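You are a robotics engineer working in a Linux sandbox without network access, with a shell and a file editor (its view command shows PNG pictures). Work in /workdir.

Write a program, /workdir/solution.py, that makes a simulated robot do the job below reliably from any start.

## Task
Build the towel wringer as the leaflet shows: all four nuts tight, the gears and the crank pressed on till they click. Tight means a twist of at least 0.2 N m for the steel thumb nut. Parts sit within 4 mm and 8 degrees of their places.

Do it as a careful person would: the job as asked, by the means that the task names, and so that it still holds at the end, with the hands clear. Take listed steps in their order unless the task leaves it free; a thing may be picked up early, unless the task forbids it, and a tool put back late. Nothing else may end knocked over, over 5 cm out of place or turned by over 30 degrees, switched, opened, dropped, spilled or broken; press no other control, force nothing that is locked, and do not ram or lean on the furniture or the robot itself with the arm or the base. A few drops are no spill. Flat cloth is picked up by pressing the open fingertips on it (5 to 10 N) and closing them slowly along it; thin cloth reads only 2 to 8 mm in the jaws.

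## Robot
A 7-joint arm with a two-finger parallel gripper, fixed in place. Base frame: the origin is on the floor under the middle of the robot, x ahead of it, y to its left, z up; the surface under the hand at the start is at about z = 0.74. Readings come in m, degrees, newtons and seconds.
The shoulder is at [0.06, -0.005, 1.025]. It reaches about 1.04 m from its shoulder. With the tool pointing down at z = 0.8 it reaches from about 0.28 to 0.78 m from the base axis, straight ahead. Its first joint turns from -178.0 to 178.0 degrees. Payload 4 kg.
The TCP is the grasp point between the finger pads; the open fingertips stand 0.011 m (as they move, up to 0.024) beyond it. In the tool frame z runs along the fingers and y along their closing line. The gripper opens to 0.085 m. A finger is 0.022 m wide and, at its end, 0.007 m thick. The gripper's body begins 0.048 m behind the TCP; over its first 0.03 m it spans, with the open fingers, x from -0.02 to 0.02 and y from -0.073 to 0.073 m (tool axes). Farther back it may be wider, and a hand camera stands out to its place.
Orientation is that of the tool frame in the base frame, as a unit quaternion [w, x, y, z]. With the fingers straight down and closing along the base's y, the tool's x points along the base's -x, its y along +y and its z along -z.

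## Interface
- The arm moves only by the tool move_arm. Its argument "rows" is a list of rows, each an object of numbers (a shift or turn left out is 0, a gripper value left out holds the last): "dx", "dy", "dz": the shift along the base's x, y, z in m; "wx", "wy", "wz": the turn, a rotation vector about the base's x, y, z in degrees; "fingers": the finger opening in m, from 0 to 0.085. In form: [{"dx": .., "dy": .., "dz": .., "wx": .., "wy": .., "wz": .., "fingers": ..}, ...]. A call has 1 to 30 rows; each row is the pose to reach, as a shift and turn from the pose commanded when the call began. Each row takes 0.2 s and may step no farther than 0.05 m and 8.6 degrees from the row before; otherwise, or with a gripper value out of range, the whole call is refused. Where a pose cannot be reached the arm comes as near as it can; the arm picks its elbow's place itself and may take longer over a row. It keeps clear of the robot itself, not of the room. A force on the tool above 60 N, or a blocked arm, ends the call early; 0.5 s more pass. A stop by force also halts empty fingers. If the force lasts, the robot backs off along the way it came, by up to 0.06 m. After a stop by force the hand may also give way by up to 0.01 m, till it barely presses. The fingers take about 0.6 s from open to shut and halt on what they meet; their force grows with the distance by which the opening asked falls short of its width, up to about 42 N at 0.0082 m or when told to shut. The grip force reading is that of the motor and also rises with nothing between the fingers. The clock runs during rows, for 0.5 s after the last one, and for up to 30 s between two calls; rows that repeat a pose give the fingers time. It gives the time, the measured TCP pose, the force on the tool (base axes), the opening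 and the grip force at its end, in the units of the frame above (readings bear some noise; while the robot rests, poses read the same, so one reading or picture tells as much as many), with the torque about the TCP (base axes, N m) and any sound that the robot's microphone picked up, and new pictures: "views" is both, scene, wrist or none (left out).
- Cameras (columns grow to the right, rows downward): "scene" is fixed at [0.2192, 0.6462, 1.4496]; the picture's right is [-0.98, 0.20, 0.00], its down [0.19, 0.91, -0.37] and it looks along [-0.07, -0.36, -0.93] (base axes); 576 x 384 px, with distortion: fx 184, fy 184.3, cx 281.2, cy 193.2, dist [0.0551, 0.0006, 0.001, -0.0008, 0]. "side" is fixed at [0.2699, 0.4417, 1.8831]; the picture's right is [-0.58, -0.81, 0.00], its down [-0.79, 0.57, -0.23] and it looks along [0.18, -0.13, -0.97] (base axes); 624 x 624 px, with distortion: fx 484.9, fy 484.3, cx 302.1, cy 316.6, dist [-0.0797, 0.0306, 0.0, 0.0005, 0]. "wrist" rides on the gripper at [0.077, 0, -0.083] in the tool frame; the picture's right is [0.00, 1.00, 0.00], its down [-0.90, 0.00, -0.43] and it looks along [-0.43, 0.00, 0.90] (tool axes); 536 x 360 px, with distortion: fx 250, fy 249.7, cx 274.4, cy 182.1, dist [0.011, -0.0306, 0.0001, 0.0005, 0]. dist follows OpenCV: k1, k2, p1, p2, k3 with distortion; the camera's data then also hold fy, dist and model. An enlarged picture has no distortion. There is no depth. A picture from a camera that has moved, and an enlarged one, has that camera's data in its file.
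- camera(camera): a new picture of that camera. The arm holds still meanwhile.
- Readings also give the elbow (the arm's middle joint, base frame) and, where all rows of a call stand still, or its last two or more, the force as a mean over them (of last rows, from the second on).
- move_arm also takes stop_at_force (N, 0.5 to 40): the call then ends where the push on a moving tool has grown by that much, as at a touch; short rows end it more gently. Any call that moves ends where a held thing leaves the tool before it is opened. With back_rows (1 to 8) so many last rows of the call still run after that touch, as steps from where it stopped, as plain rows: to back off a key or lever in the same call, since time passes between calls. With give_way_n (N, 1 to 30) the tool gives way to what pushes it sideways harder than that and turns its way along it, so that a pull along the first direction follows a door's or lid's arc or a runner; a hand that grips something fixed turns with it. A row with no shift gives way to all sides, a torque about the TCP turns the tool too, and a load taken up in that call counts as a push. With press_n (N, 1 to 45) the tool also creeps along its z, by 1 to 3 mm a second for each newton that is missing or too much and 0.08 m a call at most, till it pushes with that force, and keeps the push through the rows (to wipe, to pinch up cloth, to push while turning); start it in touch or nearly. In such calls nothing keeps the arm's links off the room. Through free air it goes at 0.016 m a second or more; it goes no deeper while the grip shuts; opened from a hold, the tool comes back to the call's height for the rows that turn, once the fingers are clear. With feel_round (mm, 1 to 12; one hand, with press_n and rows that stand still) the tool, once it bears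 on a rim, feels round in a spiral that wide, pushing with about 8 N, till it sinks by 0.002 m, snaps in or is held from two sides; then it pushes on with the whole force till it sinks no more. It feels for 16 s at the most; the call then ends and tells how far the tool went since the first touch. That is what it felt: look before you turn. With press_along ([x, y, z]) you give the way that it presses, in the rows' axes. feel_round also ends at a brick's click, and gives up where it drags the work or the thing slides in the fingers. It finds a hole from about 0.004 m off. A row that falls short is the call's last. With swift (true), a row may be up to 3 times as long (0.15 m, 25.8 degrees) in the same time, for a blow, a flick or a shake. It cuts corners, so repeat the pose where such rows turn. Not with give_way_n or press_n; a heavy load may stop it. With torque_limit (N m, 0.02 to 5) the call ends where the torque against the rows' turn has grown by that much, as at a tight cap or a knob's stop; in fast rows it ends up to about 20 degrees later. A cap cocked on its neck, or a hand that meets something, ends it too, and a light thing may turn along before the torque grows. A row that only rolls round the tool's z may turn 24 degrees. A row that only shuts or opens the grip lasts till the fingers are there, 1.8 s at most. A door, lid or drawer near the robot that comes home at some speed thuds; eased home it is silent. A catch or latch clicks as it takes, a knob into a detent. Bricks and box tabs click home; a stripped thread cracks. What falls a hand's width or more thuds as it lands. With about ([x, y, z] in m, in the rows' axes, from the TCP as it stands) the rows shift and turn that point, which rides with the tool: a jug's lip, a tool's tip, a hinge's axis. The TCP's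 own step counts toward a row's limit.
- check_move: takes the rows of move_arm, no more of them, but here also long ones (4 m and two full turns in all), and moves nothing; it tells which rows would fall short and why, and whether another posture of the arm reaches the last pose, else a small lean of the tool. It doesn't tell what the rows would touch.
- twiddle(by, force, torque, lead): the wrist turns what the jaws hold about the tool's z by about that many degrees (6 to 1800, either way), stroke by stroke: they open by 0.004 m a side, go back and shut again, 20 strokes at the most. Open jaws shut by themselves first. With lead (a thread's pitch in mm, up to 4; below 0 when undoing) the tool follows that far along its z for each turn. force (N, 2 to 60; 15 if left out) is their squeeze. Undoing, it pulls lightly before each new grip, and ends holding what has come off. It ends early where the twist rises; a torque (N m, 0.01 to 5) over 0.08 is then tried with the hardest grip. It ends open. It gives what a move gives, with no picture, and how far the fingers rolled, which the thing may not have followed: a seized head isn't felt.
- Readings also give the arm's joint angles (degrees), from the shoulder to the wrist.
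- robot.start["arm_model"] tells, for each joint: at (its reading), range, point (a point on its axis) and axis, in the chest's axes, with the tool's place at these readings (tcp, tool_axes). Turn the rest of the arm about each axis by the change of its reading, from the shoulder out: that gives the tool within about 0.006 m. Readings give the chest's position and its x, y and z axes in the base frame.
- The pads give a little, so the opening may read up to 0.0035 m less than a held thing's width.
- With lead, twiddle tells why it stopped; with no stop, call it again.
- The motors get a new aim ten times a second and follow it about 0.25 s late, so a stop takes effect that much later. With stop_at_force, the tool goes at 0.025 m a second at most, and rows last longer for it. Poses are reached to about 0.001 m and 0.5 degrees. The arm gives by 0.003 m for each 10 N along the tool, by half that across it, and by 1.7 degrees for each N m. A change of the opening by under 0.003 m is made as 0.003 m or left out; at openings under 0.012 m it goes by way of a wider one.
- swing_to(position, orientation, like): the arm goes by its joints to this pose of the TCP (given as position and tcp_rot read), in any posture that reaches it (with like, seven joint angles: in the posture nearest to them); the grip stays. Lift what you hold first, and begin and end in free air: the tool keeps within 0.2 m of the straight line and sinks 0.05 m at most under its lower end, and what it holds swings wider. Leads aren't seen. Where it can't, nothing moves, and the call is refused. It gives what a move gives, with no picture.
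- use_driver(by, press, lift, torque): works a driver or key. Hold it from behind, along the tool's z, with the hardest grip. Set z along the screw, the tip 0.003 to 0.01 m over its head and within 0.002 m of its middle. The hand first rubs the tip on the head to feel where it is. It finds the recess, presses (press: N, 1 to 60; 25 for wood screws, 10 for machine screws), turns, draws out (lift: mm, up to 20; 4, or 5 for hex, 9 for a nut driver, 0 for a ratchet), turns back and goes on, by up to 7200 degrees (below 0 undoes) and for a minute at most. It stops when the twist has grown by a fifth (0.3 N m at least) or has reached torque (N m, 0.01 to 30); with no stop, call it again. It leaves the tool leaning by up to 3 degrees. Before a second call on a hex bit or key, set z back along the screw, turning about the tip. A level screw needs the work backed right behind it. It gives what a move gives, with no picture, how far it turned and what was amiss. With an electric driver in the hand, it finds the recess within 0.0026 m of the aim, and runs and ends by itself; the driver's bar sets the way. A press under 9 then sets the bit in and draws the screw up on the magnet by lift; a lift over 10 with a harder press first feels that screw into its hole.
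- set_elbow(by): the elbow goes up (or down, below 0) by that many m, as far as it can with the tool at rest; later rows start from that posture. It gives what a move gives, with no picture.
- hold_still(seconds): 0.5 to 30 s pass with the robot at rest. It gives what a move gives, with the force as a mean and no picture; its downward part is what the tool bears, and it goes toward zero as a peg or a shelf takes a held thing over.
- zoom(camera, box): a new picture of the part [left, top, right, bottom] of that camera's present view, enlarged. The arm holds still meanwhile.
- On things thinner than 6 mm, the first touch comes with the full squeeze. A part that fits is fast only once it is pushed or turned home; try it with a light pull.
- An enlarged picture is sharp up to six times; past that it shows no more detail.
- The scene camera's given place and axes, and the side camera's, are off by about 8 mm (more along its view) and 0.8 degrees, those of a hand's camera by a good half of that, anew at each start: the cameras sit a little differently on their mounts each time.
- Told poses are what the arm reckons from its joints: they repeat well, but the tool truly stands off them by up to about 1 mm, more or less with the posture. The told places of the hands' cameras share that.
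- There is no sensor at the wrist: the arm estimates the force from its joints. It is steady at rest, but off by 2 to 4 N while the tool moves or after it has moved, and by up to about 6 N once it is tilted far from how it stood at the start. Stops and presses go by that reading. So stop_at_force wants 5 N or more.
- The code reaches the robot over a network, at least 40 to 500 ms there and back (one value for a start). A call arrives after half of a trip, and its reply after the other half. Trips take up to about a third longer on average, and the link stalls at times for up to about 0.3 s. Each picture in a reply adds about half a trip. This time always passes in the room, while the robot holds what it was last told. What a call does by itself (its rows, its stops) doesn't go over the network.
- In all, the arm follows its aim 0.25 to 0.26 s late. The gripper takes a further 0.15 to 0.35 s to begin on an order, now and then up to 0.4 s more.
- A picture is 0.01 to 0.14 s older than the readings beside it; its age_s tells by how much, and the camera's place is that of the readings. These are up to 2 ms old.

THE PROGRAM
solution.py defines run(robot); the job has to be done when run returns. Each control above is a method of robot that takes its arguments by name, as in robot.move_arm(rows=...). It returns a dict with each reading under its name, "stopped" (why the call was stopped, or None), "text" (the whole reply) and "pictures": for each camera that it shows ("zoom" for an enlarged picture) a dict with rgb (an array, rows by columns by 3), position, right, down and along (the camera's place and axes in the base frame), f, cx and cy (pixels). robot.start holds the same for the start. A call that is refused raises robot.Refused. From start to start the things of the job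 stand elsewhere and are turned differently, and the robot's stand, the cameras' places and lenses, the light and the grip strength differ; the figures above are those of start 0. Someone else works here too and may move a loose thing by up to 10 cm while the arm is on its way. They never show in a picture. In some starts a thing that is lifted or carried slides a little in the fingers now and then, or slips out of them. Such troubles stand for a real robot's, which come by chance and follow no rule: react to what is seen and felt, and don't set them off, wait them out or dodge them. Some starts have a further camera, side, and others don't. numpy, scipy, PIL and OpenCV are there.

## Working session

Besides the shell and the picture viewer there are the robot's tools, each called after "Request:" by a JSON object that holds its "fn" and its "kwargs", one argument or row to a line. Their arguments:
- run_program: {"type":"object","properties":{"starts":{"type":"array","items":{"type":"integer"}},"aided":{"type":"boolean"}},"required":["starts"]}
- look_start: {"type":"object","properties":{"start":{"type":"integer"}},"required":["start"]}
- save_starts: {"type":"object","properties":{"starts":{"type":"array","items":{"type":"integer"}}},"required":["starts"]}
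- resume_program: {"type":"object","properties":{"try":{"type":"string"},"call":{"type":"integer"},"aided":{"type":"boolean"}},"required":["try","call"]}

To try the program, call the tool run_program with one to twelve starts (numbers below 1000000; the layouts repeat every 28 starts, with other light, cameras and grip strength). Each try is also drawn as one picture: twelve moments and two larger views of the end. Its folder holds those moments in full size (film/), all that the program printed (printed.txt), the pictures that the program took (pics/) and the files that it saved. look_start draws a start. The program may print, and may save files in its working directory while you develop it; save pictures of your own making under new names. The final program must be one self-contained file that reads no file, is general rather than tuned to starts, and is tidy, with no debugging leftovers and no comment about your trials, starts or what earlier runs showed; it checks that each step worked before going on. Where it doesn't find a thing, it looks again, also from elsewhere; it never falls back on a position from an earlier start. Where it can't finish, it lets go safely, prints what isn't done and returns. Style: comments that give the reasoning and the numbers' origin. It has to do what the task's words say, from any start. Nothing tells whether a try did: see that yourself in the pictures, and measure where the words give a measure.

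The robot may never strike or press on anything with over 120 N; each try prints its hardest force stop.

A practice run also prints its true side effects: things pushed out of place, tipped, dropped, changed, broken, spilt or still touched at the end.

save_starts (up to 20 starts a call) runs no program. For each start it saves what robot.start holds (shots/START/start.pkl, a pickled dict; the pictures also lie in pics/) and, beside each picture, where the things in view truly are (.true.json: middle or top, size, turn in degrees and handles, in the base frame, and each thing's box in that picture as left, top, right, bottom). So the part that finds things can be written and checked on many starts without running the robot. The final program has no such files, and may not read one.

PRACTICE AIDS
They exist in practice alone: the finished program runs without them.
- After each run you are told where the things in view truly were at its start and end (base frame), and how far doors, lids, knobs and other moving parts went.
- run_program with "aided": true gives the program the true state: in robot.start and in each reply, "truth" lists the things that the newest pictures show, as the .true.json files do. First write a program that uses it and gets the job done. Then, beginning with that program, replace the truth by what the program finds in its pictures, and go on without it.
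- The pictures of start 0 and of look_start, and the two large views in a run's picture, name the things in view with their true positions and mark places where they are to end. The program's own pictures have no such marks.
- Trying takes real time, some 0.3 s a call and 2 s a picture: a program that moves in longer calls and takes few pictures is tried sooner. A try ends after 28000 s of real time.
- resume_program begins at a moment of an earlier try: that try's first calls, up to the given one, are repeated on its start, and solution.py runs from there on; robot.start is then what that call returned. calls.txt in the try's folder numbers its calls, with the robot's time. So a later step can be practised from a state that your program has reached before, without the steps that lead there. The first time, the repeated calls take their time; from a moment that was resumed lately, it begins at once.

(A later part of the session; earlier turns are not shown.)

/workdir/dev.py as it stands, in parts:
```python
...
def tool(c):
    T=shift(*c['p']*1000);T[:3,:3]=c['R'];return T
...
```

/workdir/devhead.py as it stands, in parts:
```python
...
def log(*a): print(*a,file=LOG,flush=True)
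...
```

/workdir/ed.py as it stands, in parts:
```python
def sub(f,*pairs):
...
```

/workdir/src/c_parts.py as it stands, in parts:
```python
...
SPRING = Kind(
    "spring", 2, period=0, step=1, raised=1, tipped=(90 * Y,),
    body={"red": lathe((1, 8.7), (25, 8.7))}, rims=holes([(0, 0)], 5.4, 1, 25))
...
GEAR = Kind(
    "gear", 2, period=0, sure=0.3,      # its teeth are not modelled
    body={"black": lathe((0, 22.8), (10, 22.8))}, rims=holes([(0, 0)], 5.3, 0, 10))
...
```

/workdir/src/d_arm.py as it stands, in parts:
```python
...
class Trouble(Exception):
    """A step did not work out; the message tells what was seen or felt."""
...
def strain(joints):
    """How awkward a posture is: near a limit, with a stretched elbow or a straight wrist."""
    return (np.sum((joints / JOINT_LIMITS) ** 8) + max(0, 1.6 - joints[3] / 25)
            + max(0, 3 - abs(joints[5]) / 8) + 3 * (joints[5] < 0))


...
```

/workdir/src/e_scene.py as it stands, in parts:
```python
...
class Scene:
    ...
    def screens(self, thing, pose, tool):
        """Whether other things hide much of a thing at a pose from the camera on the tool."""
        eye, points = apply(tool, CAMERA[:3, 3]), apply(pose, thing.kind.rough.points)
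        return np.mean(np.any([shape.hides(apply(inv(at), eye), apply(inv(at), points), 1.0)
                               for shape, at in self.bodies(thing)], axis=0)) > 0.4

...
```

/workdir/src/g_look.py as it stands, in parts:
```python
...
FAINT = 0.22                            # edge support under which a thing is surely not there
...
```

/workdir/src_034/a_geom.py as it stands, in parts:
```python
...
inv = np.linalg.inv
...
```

```bash
cd /workdir && cat src/i_build.py; cat mk.sh devhead.py body.py
```

```text
# ---------------------------------------------------------------------------------------------
# Building the wringer.
# ---------------------------------------------------------------------------------------------

PITCH = 1.0     # mm; the studs are M6
TIGHT = 0.3     # N m: the 0.2 that is asked for, and the 0.1 by which the torque reading wavers
STROKE = 264    # degrees of one turning stroke, well inside the last joint's range


class Fitter(Handler):
    """Builds the parts in, checking each by eye, by feel and by ear."""

    def __init__(self, robot):
        super().__init__(robot)
        self.filled = {}        # the part that has been put into each seat

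    def measure_frame(self, views, near):
        """Refine the frame's pose, above all near a point; tells whether it seems to be there."""
        frame = self.scene.frame
        self.past(views, frame)

        def fitted(way):
            pose, support = fit(views, FRAME.shape, frame.pose @ shift(*way),
                                (1.2, 1.2, 0.4, 0.001, 0.001, 0.15), (3, 2, 1.2, 0.7), shift(*near))
            return shift(z=frame.pose[2, 3]) @ levelled(pose), support - 0.08 * any(way)

        pose, support = fitted(0 * X)
        if support < PLAIN - 0.05:
            pose, support = max(map(fitted, 3 * np.array([0 * X, X, -X, Y, -Y])), key=itemgetter(1))
        shown = sum(len(match.points) for match in matches_of(views, FRAME.shape, pose, 1))
        log("frame", *[x for d in [shift(*-near) @ pose @ inv(frame.pose) @ shift(*near)] for x in (d[:2, 3], rotvec_of(d)[2:])], "%.2f" % support, shown)
        # The arm's own error is about 1 mm; more than that is believed of a clear view only.
        if support > PLAIN - 0.03 or support > 0.44 and norm(apply(pose @ inv(frame.pose), near) - near) < 1:
            self.scene.move(frame, pose)
        return shown < 30 or support > FRAME.sure

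    def find_frame_again(self):
        scene, frame, before = self.scene, self.scene.frame, self.scene.frame.pose
        bearing, radius = from_shoulder(frame.centre)
        places = [(bearing + aside, radius) for aside in (14, -14)]
        views = [view for _, view in self.look_from(places)]

        def fitted(guess):
            scene.move(frame, guess)
            return fit(self.past(views, frame, self.held), FRAME.shape, guess, ON_TABLE, (6, 4, 2, 1.5))

        guesses = [pose for view in views for _, pose in scan(view, FRAME, shift(z=scene.table))]
        best = max((fitted(max(likes(FRAME, guess), key=lambda like: like[:, 0] @ before[:, 0]))
                    for guess in [before] + guesses), key=itemgetter(1))
        # Its many parallel edges can hold a fit a few mm beside the truth, so each fit is tried
        # again from round about.
        for step in 2 * [*np.eye(6)[[0, 1, 5]], *-np.eye(6)[[0, 1, 5]]]:
            if best[1] < PLAIN:
                best = max(best, fitted(best[0] @ motion(step * (8, 8, 0, 0, 0, 4))), key=itemgetter(1))
        pose, support = best
        log("frame again", (pose - before)[:3, 3], rotvec_of(pose @ inv(before)), support)
        scene.move(frame, pose if support > FRAME.sure else before)
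        if support <= FRAME.sure:
            raise Trouble("the frame is not to be seen")
        views = [self.picture(apply(pose, (s * UPRIGHT_X, 0, 120)), 95)
                 for place in places[::-1] if self.look_from([place]) for s in SIDES]
        pose, support = fit(self.past(views, frame, self.held), FRAME.shape, pose,
                            (2, 2, 0.4, 0.001, 0.001, 1), (4, 3, 2, 1.2, 0.8))
        log("frame fine", (pose - frame.pose)[:3, 3], rotvec_of(pose @ inv(frame.pose)), support)
        scene.move(frame, shift(z=before[2, 3]) @ levelled(pose))

    def slide_frame(self, way):
        """Grip the frame, slide it through the given poses and look where it has come to stand."""
        arm, frame = self.arm, self.scene.frame
        steps = [pose @ inv(way[0]) for pose in way]
        grip = inv(frame.pose) @ way[0] @ frame_grip(way)
        self.open_to(WIDE_OPEN)
        self.travel(frame.pose @ grip @ shift(z=-60))
        for _ in range(2):
            if not self.measure_frame([self.picture()], arm.pose[:3, 3]):
                return self.find_frame_again()
            self.ease(frame.pose @ grip @ shift(z=-15))
        if self.feel(-15 * Z, 2) > 1.5:
            raise Trouble("the fingers met something on their way to the frame")
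        arm.grip(0)
        if abs(arm.opening - FRAME_GRASP.width) < 3:
            tools = [step @ arm.aim for step in steps]
            arm.follow([pose for start, end in zip(tools, tools[1:])
                        for pose in between(start, end, 2, 0.6)])       # faster, it slips from the grip
            self.scene.move(frame, shift(z=frame.pose[2, 3]) @ levelled(arm.pose @ inv(grip)))
        arm.grip(WIDE_OPEN)
        self.ease(arm.aim @ shift(z=-70))
        self.find_frame_again()

    def set_frame_handy(self):
        """Settle which end gets the gears; where neither can be worked at, slide the frame."""
        scene, frame = self.scene, self.scene.frame
        for _ in range(10):
            for spare, pose in itertools.product((40, 20, 0), likes(FRAME, frame.pose)):
                if handy(scene, pose, spare):
                    return scene.move(frame, pose)      # what is in by now is alike end for end
            way, blocking = plan_slide(scene)
            log("slide", (way[-1] - way[0])[:3, 3], rotvec_of(way[-1] @ inv(way[0])), [t.kind.name for t in blocking])
            if blocking:
                self.clear_away(blocking[0], [(BUILT, pose) for pose in way[::2]])
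            else:
                self.slide_frame(way)
        raise Trouble("the frame could not be brought within reach")

    def clear_away(self, thing, taken):
        """Put a thing somewhere else than where the bodies taken are going to be."""
        crowded = copy.copy(self.scene)
        crowded.fixtures = crowded.fixtures + taken
        for pose in stopovers(crowded, thing, thing.kind.laid[::-1]):
            plan = plan_move(self.scene, thing, thing.pose, pose)
            if plan:
                self.take(plan)
                return self.put_down(plan.place)
        raise Trouble(f"a {thing.kind.name} is in the frame's way")

    def draw_near(self, boards):
        """Hook a board by its far edge and draw it to the near end of its rack; tells if it did."""
        arm, scene = self.arm, self.scene
        board = min(boards, key=lambda board: from_shoulder(board.centre)[1])
        board.pose = max(likes(BOARD, board.pose), key=lambda like: like[:3, 1] @ (board.centre - SHOULDER))
        pull = max([-apply(inv(board.pose), pose[:3, 3])[1]
                    for shape, pose in scene.fixtures if shape is FIXTURES[BOARD]], default=0)
        for lean, along in itertools.product(range(25, 56, 5), (0, 25, -25)) if pull > 15 else ():
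            # The fingertips' lower edges go 6 mm below its top, their sides 5 mm beyond its edge.
            hook = (shift(along, 27 + 6 * np.tan(np.radians(lean)), 2) @ turn(lean * X)
                    @ from_axes(Y, X, -Z, 0 * Z) @ shift(11, 0, -fingertip(WIDE_OPEN)))
            way = [shift(0, -back, up) @ hook for back, up in ((0, 40), (0, 0), (pull + 5, 0))]
            joints = best_posture(board.pose @ way[0])
            self.open_to(WIDE_OPEN)
            if follows(joints, board.pose @ way) and joints[3] > 20 and self.passable(board.pose @ way[:2], 1):
                log("draw", lean, along, pull)
                self.travel(board.pose @ way[0])
                board.pose = self.close_up(board)[0]
                self.ease(board.pose @ shift(z=-25) @ way[0])
                if self.feel(-15 * Z, 2) < 2.5:
                    self.feel(-(pull + 5) * board.pose[:3, 1], 4, BUMP)
                    board.pose = board.pose @ shift(y=5 + apply(inv(board.pose), arm.pose[:3, 3])[1] - hook[1, 3])
                self.ease(shift(*10 * board.pose[:3, 1] + 40 * Z) @ arm.aim)
                self.check_place(board)
                return True
        return False

    def fetch(self, seat):
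        """Get a part for a seat into the fingers, by way of the table if need be: its Station."""
        scene, kind = self.scene, seat.kind
        goal = scene.frame.pose @ seat.pose
        for _ in range(4):
            if all(thing.built_in is not None for thing in scene.of(kind)):
                self.survey([kind], fallen=True)
            loose = [thing for thing in scene.of(kind) if thing.built_in is None]
            if not loose:
                raise Trouble("it is nowhere to be seen")
            plans = [plan_move(scene, thing, thing.pose, goal, seat) for thing in loose]
            plan = min(filter(None, plans), key=first, default=None)
            # A board that the jaws reach only aslant is better drawn nearer, where there is room.
            if kind is BOARD and (not plan or abs(plan.grasp.pose[2, 1]) > 0.1) and self.draw_near(loose):
                continue
            if plan:
                self.take(plan)
                return plan.place
            plan = next(filter(None, (plan_stopover(scene, thing, seat) for thing in loose)), None)
            if not plan:
                self.find_again(loose[0])       # it may lie otherwise than was thought
                break
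            log("stopover", plan.place.pose[:3, 3])
            self.take(plan)
            self.put_down(plan.place)
        raise Trouble("the hand can't get a fitting grip on it")

    def height(self, seat, pose):
        """How far out of its seat a part at this pose is."""
        return (inv(self.scene.frame.pose) @ pose - seat.pose)[:3, 3] @ seat.out

    def line_up(self, seat, place):
        """Bring the held part before its seat, judging both in the same pictures: its Station."""
        frame = self.scene.frame
        home = inv(frame.pose) @ place.pose

        def tool_at(before):
            return frame.pose @ shift(*(seat.entry + before) * seat.out) @ home @ inv(self.hold)

        # A nut hides its stud, so it is held beside it for the looks.
        aside = shift(-24 * (seat.kind is NUT))
        looks, sought = [12, 5], False
        while looks:
            if self.has_slid():
                place = self.place_for(frame.pose @ seat.pose, seat)
                if not place:
                    raise Trouble("it has slid too far in the fingers")
                home = inv(frame.pose) @ place.pose
            change = inv(self.arm.aim) @ tool_at(12)
            if norm(change[:3, 3]) > 30 or norm(rotvec_of(change)) > 10:
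                self.travel(tool_at(30))
            self.ease(tool_at(looks.pop(0)) @ aside)
            near = apply(frame.pose @ home, seat.kind.shape.centre)
            if not self.measure_frame(self.measure_hold(), near) and not sought:
                self.find_frame_again()
                looks, sought = [12, 5], True
        self.ease(tool_at(3))
        return place

    def slide_in(self, seat, end):
        """Push the held part along its way till it is end mm from home; tells if it got there."""
        arm, out = self.arm, self.scene.frame.pose[:3, :3] @ seat.out

        def height():
            return self.height(seat, arm.pose @ self.hold)

        for _ in range(3):
            # Slowly where it may catch, faster in between, and slowly again at the end.
            for mark, step in ((seat.entry - 6, 1), (end + 5, 3), (end, 1)):
                if end <= mark < height() - 0.5 and self.feel((mark - height()) * out, step) > 2.5:
                    break
            log("slid to %.1f of %.1f" % (height(), end))
            if height() < end + 3.5:
                return True
            early = height() - seat.entry
            if early > 1.2:
                # It stands out of the fingers farther than was thought, which also misled the eye.
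                self.hold = self.gripped = shift(*-early * out @ arm.pose[:3, :3]) @ self.gripped
                return False
            before = height()
            arm.follow([arm.aim] * 3, press_n=8, feel_round=3, press_along=(-out).tolist())
            log("FELT to %.1f" % height())
            if height() > before - 1.5:
                break
        return False

    def press_on(self, out):
        """Press harder and harder till it clicks; from about 30 N on, the frame would slide."""
        for force in (10, 14, 18, 22, 27):
            self.arm.follow([self.arm.aim] * 10, press_n=force, press_along=(-out).tolist())
            if "snap" in self.arm.heard or "click" in self.arm.heard:
                return True
        return False

    def insert(self, seat, place):
        """Put the held part into its seat and let go of it."""
        arm, thing, frame = self.arm, self.held, self.scene.frame
        for _ in range(3):
            try:
                place = self.line_up(seat, place)
            except Trouble:
                beside = np.cross((inv(frame.pose) @ arm.pose @ self.hold - seat.pose)[:3, 3], seat.out)
                if self.holding() or norm(beside) > 4:
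                    raise
                break       # it slipped out right before its seat, and may have fallen in
            out, arm.heard = frame.pose[:3, :3] @ seat.out, ""
            # A part that is not dropped is aimed a little past its place, so that it is felt to bear.
            there = self.slide_in(seat, place.drop or seat.thread - 1.5)
            height = self.height(seat, arm.pose @ self.hold)
            if seat.kind in (GEAR, CRANK):
                there = height < 8 and self.press_on(out)
            elif height < seat.entry - 40:
                there = True        # so deep in its guides, it settles best once it is let go
            if there:
                break
            self.check_grip()
            self.feel((seat.entry + 12 - height) * out, 3, 20)
        else:
            raise Trouble("it does not go in")
        self.let_go(place.play)
        thing.built_in = min(likes(seat.kind, seat.pose),
                             key=lambda like: norm(rotvec_of(inv(frame.pose @ like) @ thing.pose)))
        thing.pose, self.filled[seat] = frame.pose @ thing.built_in, thing
        if not seat.thread:
            self.ease(shift(*45 * out) @ arm.aim)

    def unseat(self, seat, pose=None):
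        """Count a seat's part as loose again: at a pose, or wherever it is found."""
        thing = self.filled.pop(seat)
        thing.built_in = None
        if pose is None:
            self.find_again(thing)
        else:
            thing.pose = pose
        raise Trouble("it is not in its place")

    def screw_down(self, seat, nut):
        """Run a nut down its stud in long strokes, then try it with the torque."""
        arm, frame = self.arm, self.scene.frame
        upright = turn(from_shoulder(nut.centre)[0] * Z) @ FINGERS_DOWN
        opening, left = GRASPS[NUT][0].width + 9, seat.thread

        def tool_at(roll):
            # The fingertips end 3.5 mm above the nut's foot, which keeps them off the bridge.
            foot = apply(frame.pose @ seat.pose, left * Z)[2]
            return shift(*nut.pose[:2, 3], foot + 3.5 + fingertip(24)) @ upright @ turn(roll * Z)

        def roll(by, opening, **options):
            return arm.follow([arm.aim @ turn(angle * Z) for angle in
                               (*np.linspace(0, by, int(abs(by) / 22.1) + 2), by)], opening, **options)

        def go_to(angle):
            self.freely(roll(angle - rotvec_of(inv(upright) @ arm.aim)[2], opening))
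            self.ease(tool_at(angle))

        def measure():
            # Two looks from opposite sides give its axis and its height.
            nut.pose, views = frame.pose @ seat.pose @ shift(z=left), []
            for angle in (90, -90):
                self.freely(roll(angle - rotvec_of(inv(upright) @ arm.aim)[2], opening))
                views.append(self.picture(nut.centre, 25))
            nut.pose, support = fit(self.past(views, nut), NUT.shape, nut.pose,
                                    (1.5, 1.5, 3, 0.1, 0.1, 0.1), (4, 3, 2, 1.2, 0.8))
            log("nut at", (inv(frame.pose @ seat.pose) @ nut.pose)[:3, 3], support)
            if support < 0.75 * NUT.sure or norm((inv(frame.pose @ seat.pose) @ nut.pose)[:2, 3]) > 3:
                self.unseat(seat)
            return self.height(seat, nut.pose)

        if norm((tool_at(0) - arm.aim)[:3, 3]) > 15:
            self.open_to(opening)
            self.travel(tool_at(0))
        left = measure()
        for _ in range(4):
            for _ in range(int(max(left + 0.3, 0) / PITCH * 360 / STROKE) + 1):
                left = max(0, left - PITCH * STROKE / 360)
                go_to(-STROKE / 2)
                if roll(STROKE, 0, torque_limit=1.5 * TIGHT) and left < 1.5:
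                    break
            go_to(-90)
            tight = arm.call("twiddle", by=360, torque=TIGHT, lead=PITCH)
            go_to(90)
            left = measure()
            if tight and left < 1.5:
                return self.ease(shift(z=30) @ arm.aim)
        raise Trouble("it does not get tight")

    def inspect(self, seat, thing):
        """Make sure that a part sits in its place, from up to three sides where it shows well."""
        arm, frame, shape = self.arm, self.scene.frame, thing.kind.shape

        def merit(pose, joints):
            self.lens.pose, self.lens.hand = pose @ CAMERA, hand_bodies(pose, arm.opening)[:1]
            seen = self.past([self.lens], thing)[0].sees(self.lens.trace(thing.kind.rough, thing.pose)[0])
            return min(seen.mean(), 0.6) - np.abs(joints - arm.joints).max() / 600

        options = [(merit(arm.aim, arm.joints) + 0.1, arm.aim)]
        for side, slope, roll in itertools.product(range(0, 360, 30), (40, 60, 80), (0, 60, -60)):
            way = (frame.pose @ turn(side * Z) @ turn(-slope * Y))[:3, 0]
            pose = looking(thing.centre + (235 + shape.radius / 2) * way, thing.centre, roll)
            if posture(pose) is not None:
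                options.append((merit(pose, posture(pose)), pose))
        views, home = [], thing.pose
        for _, stand in sorted(options, key=first, reverse=True):
            sight = thing.centre - apply(stand, CAMERA[:3, 3])
            if len(views) == 3 or any(angle_between(sight, thing.centre - view.eye) < 25 for view in views):
                continue
            if stand is not arm.aim:
                if not self.passable([stand], 20):
                    continue
                self.travel(stand)
            pose, support, (view,) = self.close_up(thing, (), (1, 1, 2, 1, 1, 1), (3, 2, 1.2, 0.8, 0.8))
            # The task allows 4 mm and 8 degrees.
            if (support > thing.kind.sure and norm((pose - home)[:3, 3]) < 3.8
                    and norm(rotvec_of(pose @ inv(home))) < 6):
                return
            views.append(view)
        # It may have stuck somewhere on its way in.
        out = frame.pose[:3, :3] @ seat.out
        # A long part may also hang by one end, with the other one down.
        guesses = [shift(*height * out) @ turn(side * np.degrees(height / 90) * frame.pose[:3, 1],
                                               thing.centre) @ home
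                   for height in range(0, seat.entry + 4, 3)
                   for side in (0, *SIDES * (shape.radius > 100 and 0 < height < 20))]
        pose, support = max((fit(views, shape, guess, (2, 2, 3, 4, 4, 4), (4, 3, 2, 1.2))
                             for guess in guesses), key=itemgetter(1))
        log("NOT SEATED", (pose - home)[:3, 3], rotvec_of(pose @ inv(home)), support)
        self.unseat(seat, pose if support > thing.kind.sure else None)

    def build_in(self, seat):
        if seat not in self.filled:
            self.insert(seat, self.fetch(seat))
        (self.screw_down if seat.thread else self.inspect)(seat, self.filled[seat])

    def recover(self):
        """After a trouble: have the fingers empty, and know where the part is that they held."""
        thing = self.held
        if thing:
            self.arm.grip(0)
            if self.holding():
                return self.put_down()
            self.let_go(8)
            self.find_again(thing)

    def persist(self, step, *arguments):
        """Do a step, starting it afresh after a trouble."""
        for left in range(5, -1, -1):
            try:
                self.recover()
                return step(*arguments)
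            except Trouble as trouble:
                log("TROUBLE", trouble)
                if not left:
                    raise

    def look_round(self):
        scene = self.scene
        if not scene.frame:
            self.find_frame()
        self.survey()
        scene.fence()
        log("missing", [kind.name for kind in self.missing()])

    def stand_clear(self):
        self.travel(self.overview(from_shoulder(self.arm.pose[:3, 3])[0], 450))


def run(robot):
    fitter = Fitter(robot)
    steps = [(f"fitting the {seat.kind.name}", fitter.build_in, seat) for seat in SEATS]
    # The pan goes in before the frame is slid, since it lies where the frame may have to go.
    steps[:1] = [("finding the kit", fitter.look_round), steps[0],
                 ("setting the frame within reach", fitter.set_frame_handy)]
    try:
        while steps:
            fitter.persist(*steps[0][1:])
            steps.pop(0)
        print("The wringer is built.")
    except Trouble as trouble:
        print(f"Gave up on {steps[0][0]}: {trouble}.")
        print("Not done: " + ", ".join(step[0] for step in steps) + ".")
    try:
        fitter.persist(fitter.stand_clear)
    except Trouble as trouble:
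        print(f"The hand could not be brought clear: {trouble}.")
cd /workdir; cat src/*.py devhead.py body.py > solution.py


# ---- development only ----
import pickle, time, traceback
np.set_printoptions(precision=2,suppress=True,linewidth=220)
LOG=open('log.txt','w')
def log(*a): print(*a,file=LOG,flush=True)
SKIP=('stopped','text','time_s','position','tcp_rot','wrist_force','torque','width','grasp_force','elbow','chest position','chest axes','truth','pictures',"joints allow a turn about the tool's z of",'arm_model','joint angles')
class Rec:
    def __init__(s,r): s.r=r;s.start=r.start;s.Refused=r.Refused;s.n=0;s.meta=[];s.last=r.start;s.t0=time.time()
    def __getattr__(s,name):
        def f(**kw):
            s.n+=1;k={a:(len(b) if a=='rows' else np.round(b,2).tolist() if isinstance(b,(list,float)) else b) for a,b in kw.items() if a not in('position','orientation','camera','box')}
            try: r=getattr(s.r,name)(**kw)
            except s.Refused as e: log('  #%d'%s.n,name,k,'REFUSED',e);raise
            if name in('camera','zoom'):
                c={a:b for a,b in list(r['pictures'].values())[0].items() if a!='rgb'}
                c.update(q=np.array(s.last['joint angles']),p=np.array(s.last['position']),R=Rotation.from_quat(np.roll(s.last['tcp_rot'],-1)).as_matrix(),width=s.last['width'],truth=r.get('truth'),call=s.n,name=name)
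                s.meta.append(c);pickle.dump(s.meta,open('meta.pkl','wb'));log('  #%d'%s.n,name,'pic',len(s.meta)-1)
            else:
                s.last=r
                log('  #%d'%s.n,name,k,'t',r['time_s'],np.array(r['position'])*1e3,'F',r['wrist_force'],'w %.1f'%(r['width']*1e3),r['grasp_force'],'q',np.round(r['joint angles']).astype(int).tolist(),r['stopped'] or '',{a:b for a,b in r.items() if a not in SKIP} or '')
            return r
        return f
import base64, io, zlib
NAMED={k.name:k for k in KINDS};NAMED.update({'fx'+k.name:s for k,s in FIXTURES.items()});NAMED.update({'seat%d'%i:s for i,s in enumerate(SEATS)})
def dump_state(w):
    class P(pickle.Pickler):
        def persistent_id(s,o):
            if o is w.robot:return 'robot'
            if isinstance(o,type) and globals().get(o.__name__) is o and o.__module__==Thing.__module__:return 'cls'+o.__name__
            for n,k in NAMED.items():
                if k is o:return n
    w.lens.rgb=None
    b=io.BytesIO();P(b).dump(w);return base64.b64encode(zlib.compress(b.getvalue())).decode()
def load_state(s,robot):
    class U(pickle.Unpickler):
        def persistent_load(s,n):return robot if n=='robot' else globals().get(n[3:],Fitter) if n.startswith('cls') else NAMED[n]
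    w=U(io.BytesIO(zlib.decompress(base64.b64decode(s)))).load()
    if not hasattr(w.arm,'offsets'):w.arm.offsets=np.zeros(7)
    for t in w.scene.things:t.barred=getattr(t,'barred',[])
    return w
def checkpoint(w,tag):
    open('state_%s.txt'%tag,'w').write('%d %s'%(w.robot.n,dump_state(w)));log('== checkpoint',tag,'call',w.robot.n,'real %.0f'%(time.time()-w.robot.t0))
def job(w,first_seat=-1,last=19):
    try:
        if first_seat<0: w.persist(w.look_round);checkpoint(w,'survey')
        for i in range(max(first_seat,0),last):
            if i==1: w.persist(w.set_frame_handy);checkpoint(w,'handy')
            w.persist(w.build_in,SEATS[i]);checkpoint(w,'s%d'%i)
        w.stand_clear();w.picture();log('ALL DONE')
    except Exception: log(traceback.format_exc())
def run(robot): job(Fitter(Rec(robot)))
```

```bash
cd /workdir && cat ed.py ev.sh lg.sh res.py rbody.py dry.sh; sed -n 1,80p dry.py; ls runs | tail -15
```

```text
def sub(f,*pairs):
    p='/workdir/src/'+f if not f.startswith('/') else f
    import glob
    p=glob.glob(p+'*')[0];s=open(p).read()
    for a,b in zip(pairs[::2],pairs[1::2]):
        if isinstance(a,tuple):
            i=s.index(a[0]);j=s.index(a[1],i) if a[1] else len(s);s=s[:i]+b+s[j:]
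        else:
            assert s.count(a)==1,(s.count(a),a);s=s.replace(a,b)
    open(p,'w').write(s)
# usage: ev.sh run : events per start
for d in /workdir/runs/$(printf %03d $1)_start*; do echo "#### $(basename $d) $(grep -c SLID $d/log.txt) slid"; awk '/^== checkpoint/{last=$3} /^take /{n=$2" "$3} /TROUBLE|NOT SEATED|SLID|FELT|ALL DONE|Error|^slide|frame again|crack|thud|left the tool|missing \[.+\]|REFUSED/{l=$0; gsub(/ +/," ",l); if(l~/left the tool/) l=$1" "$2" LEFT THE TOOL"; if(l~/REFUSED/) l=$1" "$2" REFUSED"; if($0~/thud/) l=l" THUD"; if($0~/crack/) l=$1" CRACK"; print "  "NR" >"last" ("n") "substr(l,1,120)}' $d/log.txt; done
# usage: lg.sh run [start] : compact log
d=$(ls -d /workdir/runs/$(printf %03d $1)_start${2:-*} | head -1)
sed -E "s/ q \[[^]]*\]//; s/move_arm/mv/; s/'stop_at_force'/saf/; s/\{'rows': /{/; s/\{'like': [^}]*\}//; s/.mean force.: \[[^]]*\]//; s/; the commanded pose is now the measured one.*//; s/the force on the tool changed.*/touch/; s/ +/ /g" $d/log.txt | cut -c1-${W:-200}
import sys,glob
# usage: res.py run start tag  -> builds solution.py that resumes there
d=glob.glob('/workdir/runs/%03d_start%s*'%(int(sys.argv[1]),sys.argv[2]))[0]
n,s=open(d+'/state_%s.txt'%sys.argv[3]).read().split()
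src=''.join(open(f).read() for f in sorted(glob.glob('/workdir/src/*.py'))+['/workdir/devhead.py','/workdir/body.py'])
src+='\nSTATE=%r\ndef resume(robot):\n    robot=Rec(robot);robot.n=%s;w=load_state(STATE,robot);w.__class__=globals().get("Dev",Fitter);w.filled=getattr(w,"filled",{});return w\n'%(s,n)+open('/workdir/rbody.py').read()
open('/workdir/solution.py','w').write(src);compile(src,'s','exec');print(d.split('/')[-1],n)
def run(robot):
    w=resume(robot);w.arm.reply=robot.start;w.arm.aim=w.arm.pose
    t=min(w.scene.of(BOARD),key=lambda t:norm(t.centre-w.arm.pose[:3,3]));t.pose=shift(*w.arm.pose[:3,3])
    try: w.find_again(t)
    except Exception: log(traceback.format_exc())
    job(w,4,6)
cd /workdir; export OMP_NUM_THREADS=1 OPENBLAS_NUM_THREADS=1
L=${*:-$(seq 0 27)}
echo $L | tr ' ' '\n' | xargs -P 2 -I{} sh -c 'python dry.py {} > dry/{}.out 2>&1'
for n in $L; do cat dry/$n.out; done
# offline dry run: python dry.py START... ; kinematic fake robot, vision stubbed
exec(open('/workdir/dev.py').read())
import traceback
OUT=[]
def log(*a): OUT.append(' '.join(str(x) for x in a))
REAL=np.array([[-175,175],[-126,126],[-175,175],[2,145],[-175,175],[-117,117],[-175,175]],float)
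def ik(q,T):
    q=q.copy()
    for it in range(25):
        P=tool_pose(q);e=np.r_[(T-P)[:3,3]/5,rotvec_of(T@inv(P))]
        if norm(e)<.01:break
        pose=shift(*SHOULDER);J=[]
        for a,ax,l in zip(q,(Z,Y,-Z,Y,-Z,Y,-Z),(0,UPPER_ARM,0,FOREARM,0,WRIST_TO_TCP,0)):
            d=pose[:3,:3]@ax;J.append(np.r_[np.radians(np.cross(d,P[:3,3]-pose[:3,3]))/5,d]);pose=pose@turn(a*ax)@shift(z=l)
        J=np.array(J).T
        for _ in range(2):
            dq=J.T@np.linalg.solve(J@J.T+1e-3*np.eye(6),e)
            out=(q+dq<REAL[:,0])&(q<=REAL[:,0])|(q+dq>REAL[:,1])&(q>=REAL[:,1])
            if not out.any():break
            J[:,out]=0
        q=np.clip(q+dq*min(1,15/np.abs(dq).max()),*REAL.T)
    return q,norm(e)
class Fake:
    class Refused(Exception):pass
    def __init__(s,w): s.w=w;s.q,_=ik(w.arm.joints,w.arm.aim);s.T=w.arm.aim;s.width=w.arm.opening;s.n=0;s.t=0;s.pics=0;s.t0=0
    def reply(s,stopped=None,**k):
        s.n+=1;s.t+=.8
        return dict(position=(s.T[:3,3]/1000).tolist(),tcp_rot=np.roll(Rotation.from_matrix(s.T[:3,:3]).as_quat(),1).tolist(),width=s.width/1000,stopped=stopped,wrist_force=[0,0,0],torque=[0,0,0],**{'joint angles':s.q.tolist()},**k)
    def check(s,Ts,what):
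        w=s.w;sc=w.scene;b=sc.bounds;sc.bounds=None
        skip=[w.held]+sc.of(BOARD)*('draw_near' in [f.name for f in traceback.extract_stack()])+[t for t in sc.things if t.kind is NUT and norm(t.centre-Ts[-1][:3,3])<25]+[sc.frame]*(abs(s.width-72)<.1)
        r=min(sc.room(hand_bodies(T,s.width),*skip,enough=1) for T in Ts);sc.bounds=b
        if r<0.2: log('!! hand touches %.1f'%r,what,[f.name for f in traceback.extract_stack()[-9:-3]])
    def move_arm(s,rows,**k):
        T0=s.T;Ts=[];prev=T0
        for r in rows:
            T=shift(*[1000*r[a] for a in('dx','dy','dz')])@turn([r[a] for a in('wx','wy','wz')],T0[:3,3])@T0
            d=rotvec_of(inv(prev)@T)
            if norm((T-prev)[:3,3])>50 or (norm(d)>8.6 and not(norm(d[:2])<.5 and norm(d)<=24)): raise s.Refused('long row')
            q,e=ik(s.q,T);prev=T
            if np.abs(q-s.q).max()>45: log('!! joint jump',s.q.round(),q.round())
            s.q=q
            if e>.3:
                s.T=tool_pose(q);log('!! short',q.round(),[f.name for f in traceback.extract_stack()[-9:-3]]);return s.reply('short')
            s.T=T;Ts.append(T)
            if 'fingers' in r:
                s.width=1000*r['fingers']
                if s.width==0:
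                    s.width=72 if 'slide_frame' in [f.name for f in traceback.extract_stack()] else s.w.want
        if rows[-1].get('fingers',1)>0: s.check(Ts,'rows')
        return s.reply(heard='snap' if 'press_n' in k else '')
    def swing_to(s,position,orientation,like):
        like=np.array(like);s.check([tool_pose(q) for q in np.linspace(s.q,like,12)],'swing')
        s.q=like;s.T=tool_pose(like);return s.reply()
    def twiddle(s,**k): return s.reply('tight')
class V:
    def __init__(s): s.hand=[];s.eye=np.zeros(3)
def fit(views,shape,pose,*a,**k):
    return pose,.6
def matches_of(*a):return []
def scan(*a):return []
def likeness(*a):return 1
class Dry(Fitter):
    def picture(s,*a): s.robot.pics+=1;return V()
    def take(s,plan): s.want=plan.grasp.width;return super().take(plan)
    def survey(s,*a,**k): log('!! survey')
def checkpoint(w,tag): log('==',tag,w.robot.n,'cpu %.0f'%(time.time()-w.t0));w.states[tag]=dump_state_(w)
def dump_state_(w):
    st=w.states;w.states=None;c=w.__class__;w.__class__=Fitter
    try: return dump_state(w)
    finally: w.states=st;w.__class__=c
def make(w):
    w.__class__=Dry;w.arm.readings=1;w.arm.heard=''
    if not isinstance(getattr(w.scene,'bounds',None),ConvexHull): w.scene.fence()
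    for k,v in DEFAULTS.items():
        if not hasattr(w,k): setattr(w,k,v)
    w.robot=w.arm.robot=Fake(w);w.t0=time.time();w.states={};w.filled=w.filled or {};return w
DEFAULTS={'filled':None}
def surveyed(n): return make(state(12 if n==26 else 26 if n<5 else 27 if n<16 else 28,n,'survey'))
def at(n,tag): return make(load_state(pickle.load(open('/workdir/dry/%d.pkl'%n,'rb'))[tag],None))
039_start92
040_start86
041_start94
042_start100
042_start102
042_start103
042_start104
042_start105
042_start106
042_start107
042_start110
042_start111
042_start87
042_start98
042_start99
```

```bash
cd /workdir && cp -r src src_042 && cat > t.py <<'EOF'
from ed import sub
sub('h_',
 ("        # The spring's slanting coils mimic", "        self.hold, thing.pose = inv(tool) @ pose, pose"),
 '''        if max(support, better) < FAINT and self.scene.screens(thing, tool @ self.hold, tool):
            return views
        # The spring's slanting coils and a gear's teeth mimic a tilt, so they take more evidence.
        if better > support + {SPRING: max(0.2, support / 2), GEAR: 0.16}.get(thing.kind, 0.08):
            log("SLID")
            pose, support, self.gripped = slid, better, inv(tool) @ slid
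        if support < FAINT:
            raise Trouble("it does not sit in the fingers as it should")
''',
 ', "SLID" * int(better > support + (0.2 if thing.kind is SPRING else 0.08)))', ')')
sub('f_',
 '''            found.append((strain(joints) + 1 + tool[2, 2] + 3 * abs(tool[2, 1]), pose))''',
 '''            # Best are fingers that point down and shut level, with the camera not below them.
            slant = 1 + tool[2, 2] + 3 * abs(tool[2, 1]) + 4 * max(0, -0.5 - tool[2, 0])
            found.append((strain(joints) + slant, pose))''')
EOF
python t.py; grep -n "hold" runs/042_start*/log.txt | grep SLID | sed 's/  */ /g' | cut -c1-220
```

```text
runs/042_start100/log.txt:478:hold [-0. -1. 0.] [ 0.8 0.1 -0.5] 0.33 [0.1 0.1 9.8] [ 0.1 -0.1 0.1] 0.83 SLID
runs/042_start104/log.txt:1113:hold [ 0.5 -0.1 0.3] [ 0. 0.2 -0. ] 0.35 [ 0.3 -0.1 0. ] [ 0. 5.1 -0. ] 0.47 SLID
runs/042_start104/log.txt:1162:hold [ 0.1 -0. 0. ] [ 0. 0.3 -0. ] 0.37 [-0.4 -0.1 0.3] [-0.1 5.7 0. ] 0.50 SLID
runs/042_start104/log.txt:1169:hold [-0.1 -0. 0.2] [-0. -0.3 -0. ] 0.42 [ 0.1 -0. 2.2] [ 0. -4.2 -0. ] 0.56 SLID
runs/042_start105/log.txt:1046:hold [ 0. -0.1 0. ] [ 0.1 0.1 -0. ] 0.40 [ 0. -0.1 0. ] [-0. 5.4 0. ] 0.50 SLID
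runs/042_start107/log.txt:1090:hold [-0.1 -0.2 0.1] [-0. 0.1 -0. ] 0.43 [ 1.1 -0.1 2.2] [ 0. 2. -0.] 0.54 SLID
runs/042_start107/log.txt:1132:hold [ 0.3 -0.2 0.1] [-0. -0. 0.] 0.38 [ 0.2 -0.2 0. ] [ 0. 5.5 -0. ] 0.47 SLID
runs/042_start110/log.txt:545:hold [ 0.7 -0.9 0. ] [-0. 0.2 -0.1] 0.38 [-0.2 -0. -0. ] [ 0. -4.9 -0. ] 0.62 SLID
runs/042_start111/log.txt:409:hold [-0.9 -0.5 0.5] [-0.2 -1.7 0.1] 0.70 [-0.8 -0. 4.8] [-0.1 0.6 -0.2] 0.82 SLID
runs/042_start111/log.txt:703:hold [-0.2 -0.4 -0. ] [-0.5 1.6 -0.1] 0.62 [-0.2 -0.2 0.9] [ 0.1 3.6 -0.5] 0.84 SLID
runs/042_start87/log.txt:1066:hold [ 0.4 0. -0.1] [0. 0.1 0.1] 0.50 [-1.1 -0. -0. ] [ 0. -18. -0.] 0.71 SLID
runs/042_start99/log.txt:157:hold [ 0.5 0.2 -0.2] [-0.3 0.2 -0.2] 0.38 [-0.3 0.5 -0. ] [-0.3 -4.7 0.2] 0.55 SLID
runs/042_start99/log.txt:1126:hold [0.3 0. 0.1] [ 0. 0.2 -0. ] 0.41 [0.3 0.1 0. ] [-0. 5.2 0. ] 0.49 SLID
```

```bash
cd /workdir && sh ev.sh 42 | cut -c1-150; W=220 sh lg.sh 42 103 | awk '/checkpoint survey/{f=1} f{print} /checkpoint s0/{exit}' | head -70
```

```text
#### 042_start100 1 slid
  188 >s0 (drip pan) slide [-67.56 18.33 0. ] [ 0. 0. -0.] []
  212 >s0 (drip pan) frame again [ 8.18 -1.71 0. ] [-0. 0. 0.06] 0.611816882831755
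  293 >s1 (bearing block) #175 swing_to REFUSED
  478 >s4 (feed board) hold [-0. -1. 0.] [ 0.8 0.1 -0.5] 0.33 [0.1 0.1 9.8] [ 0.1 -0.1 0.1] 0.83 SLID
  569 >s6 (pressure saddle) TROUBLE it was no longer where it had been seen
  1134 >s15 (gear 2.3) #731 swing_to REFUSED
  1182 >s16 (gear 2.4) #760 swing_to REFUSED
  1265 >s17 (crank 4.4) #811 swing_to REFUSED
  1329 >s18 (crank 4.0) ALL DONE
#### 042_start102 0 slid
  204 >s0 (drip pan) slide [-47.92 33.77 0. ] [ 0. 0. -25.] []
  230 >s0 (drip pan) frame again [0.95 0.59 0. ] [-0. 0. -0.08] 0.5503002771998637
  240 >s0 (drip pan) slide [19.38 -4.93 0. ] [ 0. 0. -0.] []
  261 >s0 (drip pan) frame again [-0.3 1.16 0. ] [-0. 0. 0.44] 0.5541965775756951
  1222 >s16 (gear 2.5) FELT to -0.0
  1348 >s18 (crank 3.5) ALL DONE
#### 042_start103 0 slid
  190 >survey (drip pan) TROUBLE a move through free air ended early (stopped in row 6: the force on the tool changed by as much as was asked; th
  228 >survey (drip pan) TROUBLE a move through free air ended early (stopped in row 11: the force on the tool changed by as much as was asked; t
  280 >survey (drip pan) FELT to -1.0
  359 >s1 (bearing block) TROUBLE it was no longer where it had been seen
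  1100 >s14 (thumb nut) FELT to 4.5
  1185 >s15 (gear 1.9) FELT to -1.3
  1215 >s16 (gear 3.5) #771 swing_to REFUSED
  1294 >s17 (crank 4.5) #818 swing_to REFUSED
  1358 >s18 (crank 3.6) ALL DONE
#### 042_start104 3 slid
  13 > () #11 swing_to REFUSED
  235 >s0 (drip pan) slide [-14.58 -17.35 0. ] [ 0. 0. 10.] []
  258 >s0 (drip pan) frame again [-0.25 -0.41 0. ] [-0. -0. 0.13] 0.6056325602938124
  458 >s3 (feed board) FELT to -1.1
  1113 >s15 (gear 2.8) hold [ 0.5 -0.1 0.3] [ 0. 0.2 -0. ] 0.35 [ 0.3 -0.1 0. ] [ 0. 5.1 -0. ] 0.47 SLID
  1132 >s15 (gear 2.8) FELT to 13.6
  1162 >s16 (gear 2.8) hold [ 0.1 -0. 0. ] [ 0. 0.3 -0. ] 0.37 [-0.4 -0.1 0.3] [-0.1 5.7 0. ] 0.50 SLID
  1169 >s16 (gear 2.8) hold [-0.1 -0. 0.2] [-0. -0.3 -0. ] 0.42 [ 0.1 -0. 2.2] [ 0. -4.2 -0. ] 0.56 SLID
  1180 >s16 (gear 2.8) FELT to -1.1
  1272 >s17 (crank 2.6) #798 swing_to REFUSED
  1303 >s18 (crank 2.6) ALL DONE
#### 042_start105 1 slid
  164 >survey (drip pan) #95 swing_to REFUSED
  187 >survey (drip pan) FELT to -0.1
  1046 >s15 (gear 2.3) hold [ 0. -0.1 0. ] [ 0.1 0.1 -0. ] 0.40 [ 0. -0.1 0. ] [-0. 5.4 0. ] 0.50 SLID
  1049 >s15 (gear 2.3) #674 swing_to REFUSED
  1070 >s15 (gear 2.3) FELT to 3.2
  1075 >s15 (gear 2.3) FELT to -0.4
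  1124 >s16 (gear 2.4) FELT to 0.1
  1157 >s17 (crank 5.6) #737 swing_to REFUSED
  1224 >s18 (crank 3.7) ALL DONE
#### 042_start106 0 slid
  181 >survey (drip pan) FELT to -1.5
  1140 >s15 (gear 2.0) FELT to -0.8
  1172 >s16 (gear 2.0) #749 swing_to REFUSED
  1189 >s16 (gear 2.0) FELT to 0.3
  1281 >s18 (crank 1.6) ALL DONE
#### 042_start107 2 slid
  181 >survey (drip pan) FELT to -0.4
  536 >s6 (pressure saddle) TROUBLE it was no longer where it had been seen
  1090 >s15 (gear 2.6) hold [-0.1 -0.2 0.1] [-0. 0.1 -0. ] 0.43 [ 1.1 -0.1 2.2] [ 0. 2. -0.] 0.54 SLID
  1132 >s16 (gear 2.5) hold [ 0.3 -0.2 0.1] [-0. -0. 0.] 0.38 [ 0.2 -0.2 0. ] [ 0. 5.5 -0. ] 0.47 SLID
  1242 >s18 (crank 2.4) ALL DONE
#### 042_start110 1 slid
  171 >survey (drip pan) #96 swing_to REFUSED
  194 >survey (drip pan) FELT to -1.6
  275 >s1 (bearing block) #159 swing_to LEFT THE TOOL THUD
  276 >s1 (bearing block) TROUBLE a LEFT THE TOOL
  527 >s5 (upper roller) FELT to 6.7
  532 >s5 (upper roller) FELT to 4.4
  539 >s5 (upper roller) FELT to -1.1
  545 >s5 (upper roller) hold [ 0.7 -0.9 0. ] [-0. 0.2 -0.1] 0.38 [-0.2 -0. -0. ] [ 0. -4.9 -0. ] 0.62 SLID
  561 >s5 (upper roller) FELT to 6.4
  566 >s5 (upper roller) FELT to 1.4
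  686 >s8 (spring 0.2) TROUBLE it was no longer where it had been seen
  722 >s8 (spring 0.1) FELT to -2.8
  1194 >s15 (gear 1.9) #757 swing_to REFUSED
  1212 >s15 (gear 1.9) FELT to 14.1
  1217 >s15 (gear 1.9) FELT to 7.2
  1222 >s15 (gear 1.9) FELT to -0.7
  1251 >s16 (gear 2.7) #790 swing_to REFUSED
  1270 >s16 (gear 2.7) FELT to 2.9
  1275 >s16 (gear 2.7) FELT to -0.1
  1387 >s17 (crank 1.8) FELT to -0.9
  1402 >s18 (crank 1.8) ALL DONE
#### 042_start111 2 slid
  409 >s4 (feed board) hold [-0.9 -0.5 0.5] [-0.2 -1.7 0.1] 0.70 [-0.8 -0. 4.8] [-0.1 0.6 -0.2] 0.82 SLID
  697 >s10 (bridge 1.3) FELT to 1.8
  703 >s10 (bridge 1.3) hold [-0.2 -0.4 -0. ] [-0.5 1.6 -0.1] 0.62 [-0.2 -0.2 0.9] [ 0.1 3.6 -0.5] 0.84 SLID
  1079 >s15 (gear 1.7) FELT to -0.4
  1161 >s17 (crank 4.3) #738 swing_to REFUSED
  1226 >s18 (crank 1.6) ALL DONE
#### 042_start87 1 slid
  177 >survey (drip pan) FELT to -0.2
  186 >s0 (drip pan) slide [-72.3 96.59 0. ] [ 0. 0. -20.] []
  212 >s0 (drip pan) frame again [ 4.64 -5.61 0. ] [-0. 0. 0.02] 0.5874333080321416
  624 >s7 (pressure saddle) #376 swing_to LEFT THE TOOL THUD
  625 >s7 (pressure saddle) TROUBLE a LEFT THE TOOL
  743 >s8 (spring 0.1) #447 swing_to LEFT THE TOOL THUD
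  744 >s8 (spring 0.1) TROUBLE a LEFT THE TOOL
  864 >s9 (spring 2.1) TROUBLE it does not sit in the fingers as it should
  907 >s9 (spring 2.1) TROUBLE it does not sit in the fingers as it should
  950 >s9 (spring 2.1) TROUBLE it does not sit in the fingers as it should
  993 >s9 (spring 2.1) TROUBLE it does not sit in the fingers as it should
  1036 >s9 (spring 2.1) TROUBLE it does not sit in the fingers as it should
  1066 >s9 (spring 2.1) hold [ 0.4 0. -0.1] [0. 0.1 0.1] 0.50 [-1.1 -0. -0. ] [ 0. -18. -0.] 0.71 SLID
  1067 >s9 (spring 2.1) TROUBLE it has slid too far in the fingers
#### 042_start98 0 slid
  200 >s0 (drip pan) slide [ -3.84 -33.72 0. ] [ 0. 0. -15.] []
  224 >s0 (drip pan) frame again [-0.13 -1.51 0. ] [-0. 0. -0.08] 0.5584055309653446
  297 >s1 (bearing block) #171 move_arm LEFT THE TOOL
  299 >s1 (bearing block) TROUBLE a LEFT THE TOOL
  503 >s4 (feed board) FELT to 0.2
  798 >s11 (thumb nut) #467 move_arm LEFT THE TOOL
  800 >s11 (thumb nut) TROUBLE a LEFT THE TOOL
  1487 >s16 (gear 2.7) #912 swing_to REFUSED
  1587 >s17 (crank 4.8) FELT to -0.4
  1602 >s18 (crank 4.8) ALL DONE
#### 042_start99 2 slid
  157 >survey (drip pan) hold [ 0.5 0.2 -0.2] [-0.3 0.2 -0.2] 0.38 [-0.3 0.5 -0. ] [-0.3 -4.7 0.2] 0.55 SLID
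  701 >s10 (bridge 1.3) frame again [-0.21 -0. 0. ] [-0. 0. -0.21] 0.5707901205972078
  1126 >s16 (gear 2.5) hold [0.3 0. 0.1] [ 0. 0.2 -0. ] 0.41 [0.3 0.1 0. ] [-0. 5.2 0. ] 0.49 SLID
  1129 >s16 (gear 2.5) #725 swing_to REFUSED
  1209 >s18 (crank 1.7) ALL DONE
== checkpoint survey call 90 real 581
take drip pan 2.3 [350.85 165.63 750.63] [23.74 0. 28.21] [ 0.34 0. -0.94] 14.0 0
 #91 mv {1} t 224.2 [ 656.9 58.3 1068.2] F [-0.5, -1.7, -1.0] w 68.3 0.0 {}
route 1 328.9844419984265
 #92 swing_to t 232.8 [350.6 160.8 929.9] F [-0.9, -0.2, 1.2] w 67.9 0.0 
 #93 mv {9, saf: 15} t 238.2 [350.6 161.4 819.8] F [-0.8, -0.9, 1.4] w 67.9 0.0 
 #94 zoom pic 58
close_up drip pan [351.06 166.05 740.13] [0.2 0.43 0. ] [-0. -0. 0.33] 0.41 0.99
 #95 mv {3, saf: 15} t 240.6 [349.9 153.8 801. ] F [0.3, -0.4, 0.1] w 67.9 0.1 
 #96 mv {10, saf: 7} t 243.4 [350. 142.6 768.1] F [-0.2, -0.1, 1.4] w 67.9 0.0 
feel [ -0.68 -11.95 -32.89] left 0.3
 #97 zoom pic 59
close_up drip pan [351.99 165.91 740.13] [ 0.94 -0.14 -0. ] [-0. -0. -0.71] 0.43 1.00
 #98 mv {1} t 245.9 [349.7 142.5 768.3] F [0.3, -0.7, 1.3] w 55.3 33.6 {}
gripped drip pan 55.300000000000004 [-0.34 -0.72 0.47]
 #99 mv {5, saf: 20} t 247.7 [349.7 142.5 775.9] F [0.6, 0.0, -0.1] w 55.3 33.8 
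feel [0. 0. 8.] left 0.0
 #100 mv {4, saf: 15} t 249.9 [349.7 142.4 805.9] F [-0.1, -1.1, -0.5] w 55.3 33.5 
 #101 camera pic 60
 #102 zoom pic 61
hold [ 0.5 -0.4 -0.2] [0.2 0.4 0.2] 0.45 [ 0.3 -0.4 -0. ] [0.4 2.1 0.3] 0.49 
route 1 190.0
 #103 mv {8} t 255.3 [349.9 142.4 929.9] F [-1.0, -1.2, -0.5] w 55.3 33.3 
 #104 swing_to t 268.6 [404.3 148.7 930. ] F [-1.0, -1.4, -0.5] w 55.3 33.7 
 #105 mv {11, saf: 15} t 272.6 [437.9 155.7 873. ] F [-5.2, -1.9, -0.2] w 55.6 34.0 stopped in row 6: touch
 #106 mv {4} t 274.1 [433.1 154.2 884.8] F [-1.2, -0.7, -1.2] w 55.6 34.2 
TROUBLE a move through free air ended early (stopped in row 6: touch
 #107 mv {1} t 275.1 [433. 154.2 884.6] F [-1.2, -0.6, -1.1] w 55.6 34.0 {}
route 1 159.99999999999977
 #108 mv {3} t 276.8 [408.6 151. 900.3] F [-0.7, -1.2, -0.4] w 55.6 33.1 
 #109 swing_to t 290.2 [349.1 142.6 899.6] F [0.4, -0.8, 0.1] w 55.6 34.3 
 #110 mv {8, saf: 15} t 295.3 [349.2 141.8 798.8] F [0.7, -1.0, 0.8] w 55.6 34.3 
 #111 mv {3, saf: 15} t 297.1 [348.9 142.5 778.4] F [0.2, -1.1, 1.1] w 55.6 33.4 
 #112 mv {8, saf: 7} t 299.5 [348.9 142.7 772. ] F [0.6, -1.1, 0.8] w 55.3 33.7 stopped in row 8: touch
 #113 mv {6, saf: 7} t 301.6 [349.4 143.4 770.2] F [0.2, -0.6, 0.4] w 55.3 34.3 stopped in row 6: touch
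 #114 mv {4, saf: 7} t 303.2 [349.6 143.7 769.9] F [0.0, -0.1, 4.7] w 55.3 33.4 
feel [ -0. -0. -10.5] left 2.1
 #115 mv {1} t 304.8 [349.4 143.6 769.7] F [0.2, -0.7, 1.2] w 64.0 0.0 {}
 #116 mv {4, saf: 15} t 307.4 [349. 143.3 808.8] F [0.4, -0.9, 0.6] w 64.0 0.1 
 #117 zoom pic 62
close_up drip pan [350.28 165.68 740.13] [-0.57 0.05 0. ] [-0. -0. -0.13] 0.39 0.99
take drip pan 2.3 [350.28 165.68 750.63] [23.74 0. 28.21] [ 0.34 0. -0.94] 14.0 0
 #118 mv {1} t 310.1 [349. 143.3 808.6] F [0.3, -0.9, 0.6] w 67.9 0.1 {}
 #119 mv {3, saf: 15} t 311.9 [350.3 161.4 820. ] F [-0.1, -1.0, 0.7] w 67.9 0.0 
 #120 zoom pic 63
close_up drip pan [350.49 167.06 740.13] [0.21 1.38 0. ] [-0. -0. -0.17] 0.44 0.99
 #121 mv {3, saf: 15} t 314.3 [349.6 155.4 800.7] F [0.6, -0.3, 1.1] w 67.9 0.1 
 #122 mv {10, saf: 7} t 317.1 [349.1 143.5 767.8] F [-0.4, -0.7, 1.4] w 67.9 0.0 
feel [ -0.81 -11.94 -32.89] left -0.0
 #123 zoom pic 64
close_up drip pan [350.17 167.53 740.13] [-0.32 0.47 0. ] [-0. -0. 0.71] 0.40 1.00
 #124 mv {1} t 319.6 [348.7 143.4 767.2] F [0.1, -1.1, 1.7] w 54.9 34.0 {}
gripped drip pan 54.9 [-0.55 -0.22 -0.79]
 #125 mv {5, saf: 20} t 321.4 [349.2 143.8 775.4] F [0.5, -1.6, 0.9] w 54.9 33.6 
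feel [0. 0. 8.] left 0.4
 #126 mv {3, saf: 15} t 323.6 [349.2 143.6 805.6] F [-0.7, -1.4, -0.7] w 54.9 33.5 
 #127 camera pic 65
 #128 zoom pic 66
hold [ 0.8 -0. -0.3] [0.2 0.2 0.2] 0.42 [-0.1 -0.2 -0. ] [ 0.1 -2.9 -0.3] 0.49 
route 1 190.0
 #129 mv {8} t 329.0 [348.8 143.8 929.5] F [-0.7, -0.9, -0.8] w 54.9 33.6 
 #130 swing_to t 342.3 [344.7 141. 930.3] F [-1.2, -0.5, -0.2] w 54.9 33.5 
 #131 mv {14, saf: 15} t 349.3 [448.1 158.7 840. ] F [-2.3, -1.2, -1.0] w 55.3 33.6 stopped in row 11: touch
 #132 mv {4} t 350.9 [438.4 159.2 849.2] F [1.3, 2.9, -2.0] w 55.3 33.9 
TROUBLE a move through free air ended early (stopped in row 11: touch
 #133 mv {1} t 351.9 [438.4 159.2 849.2] F [0.9, 2.9, -2.0] w 55.3 34.1 {}
route 1 159.9999999999999
 #134 mv {4} t 353.8 [413.2 153.5 899.1] F [-1.4, -1.8, -0.5] w 55.3 34.1 
 #135 swing_to t 367.2 [348.8 141.8 900.5] F [0.2, -0.6, 0.6] w 55.3 33.9 
 #136 mv {8, saf: 15} t 372.3 [348.6 141.9 796.9] F [0.0, -0.5, 0.8] w 55.3 33.6 
```

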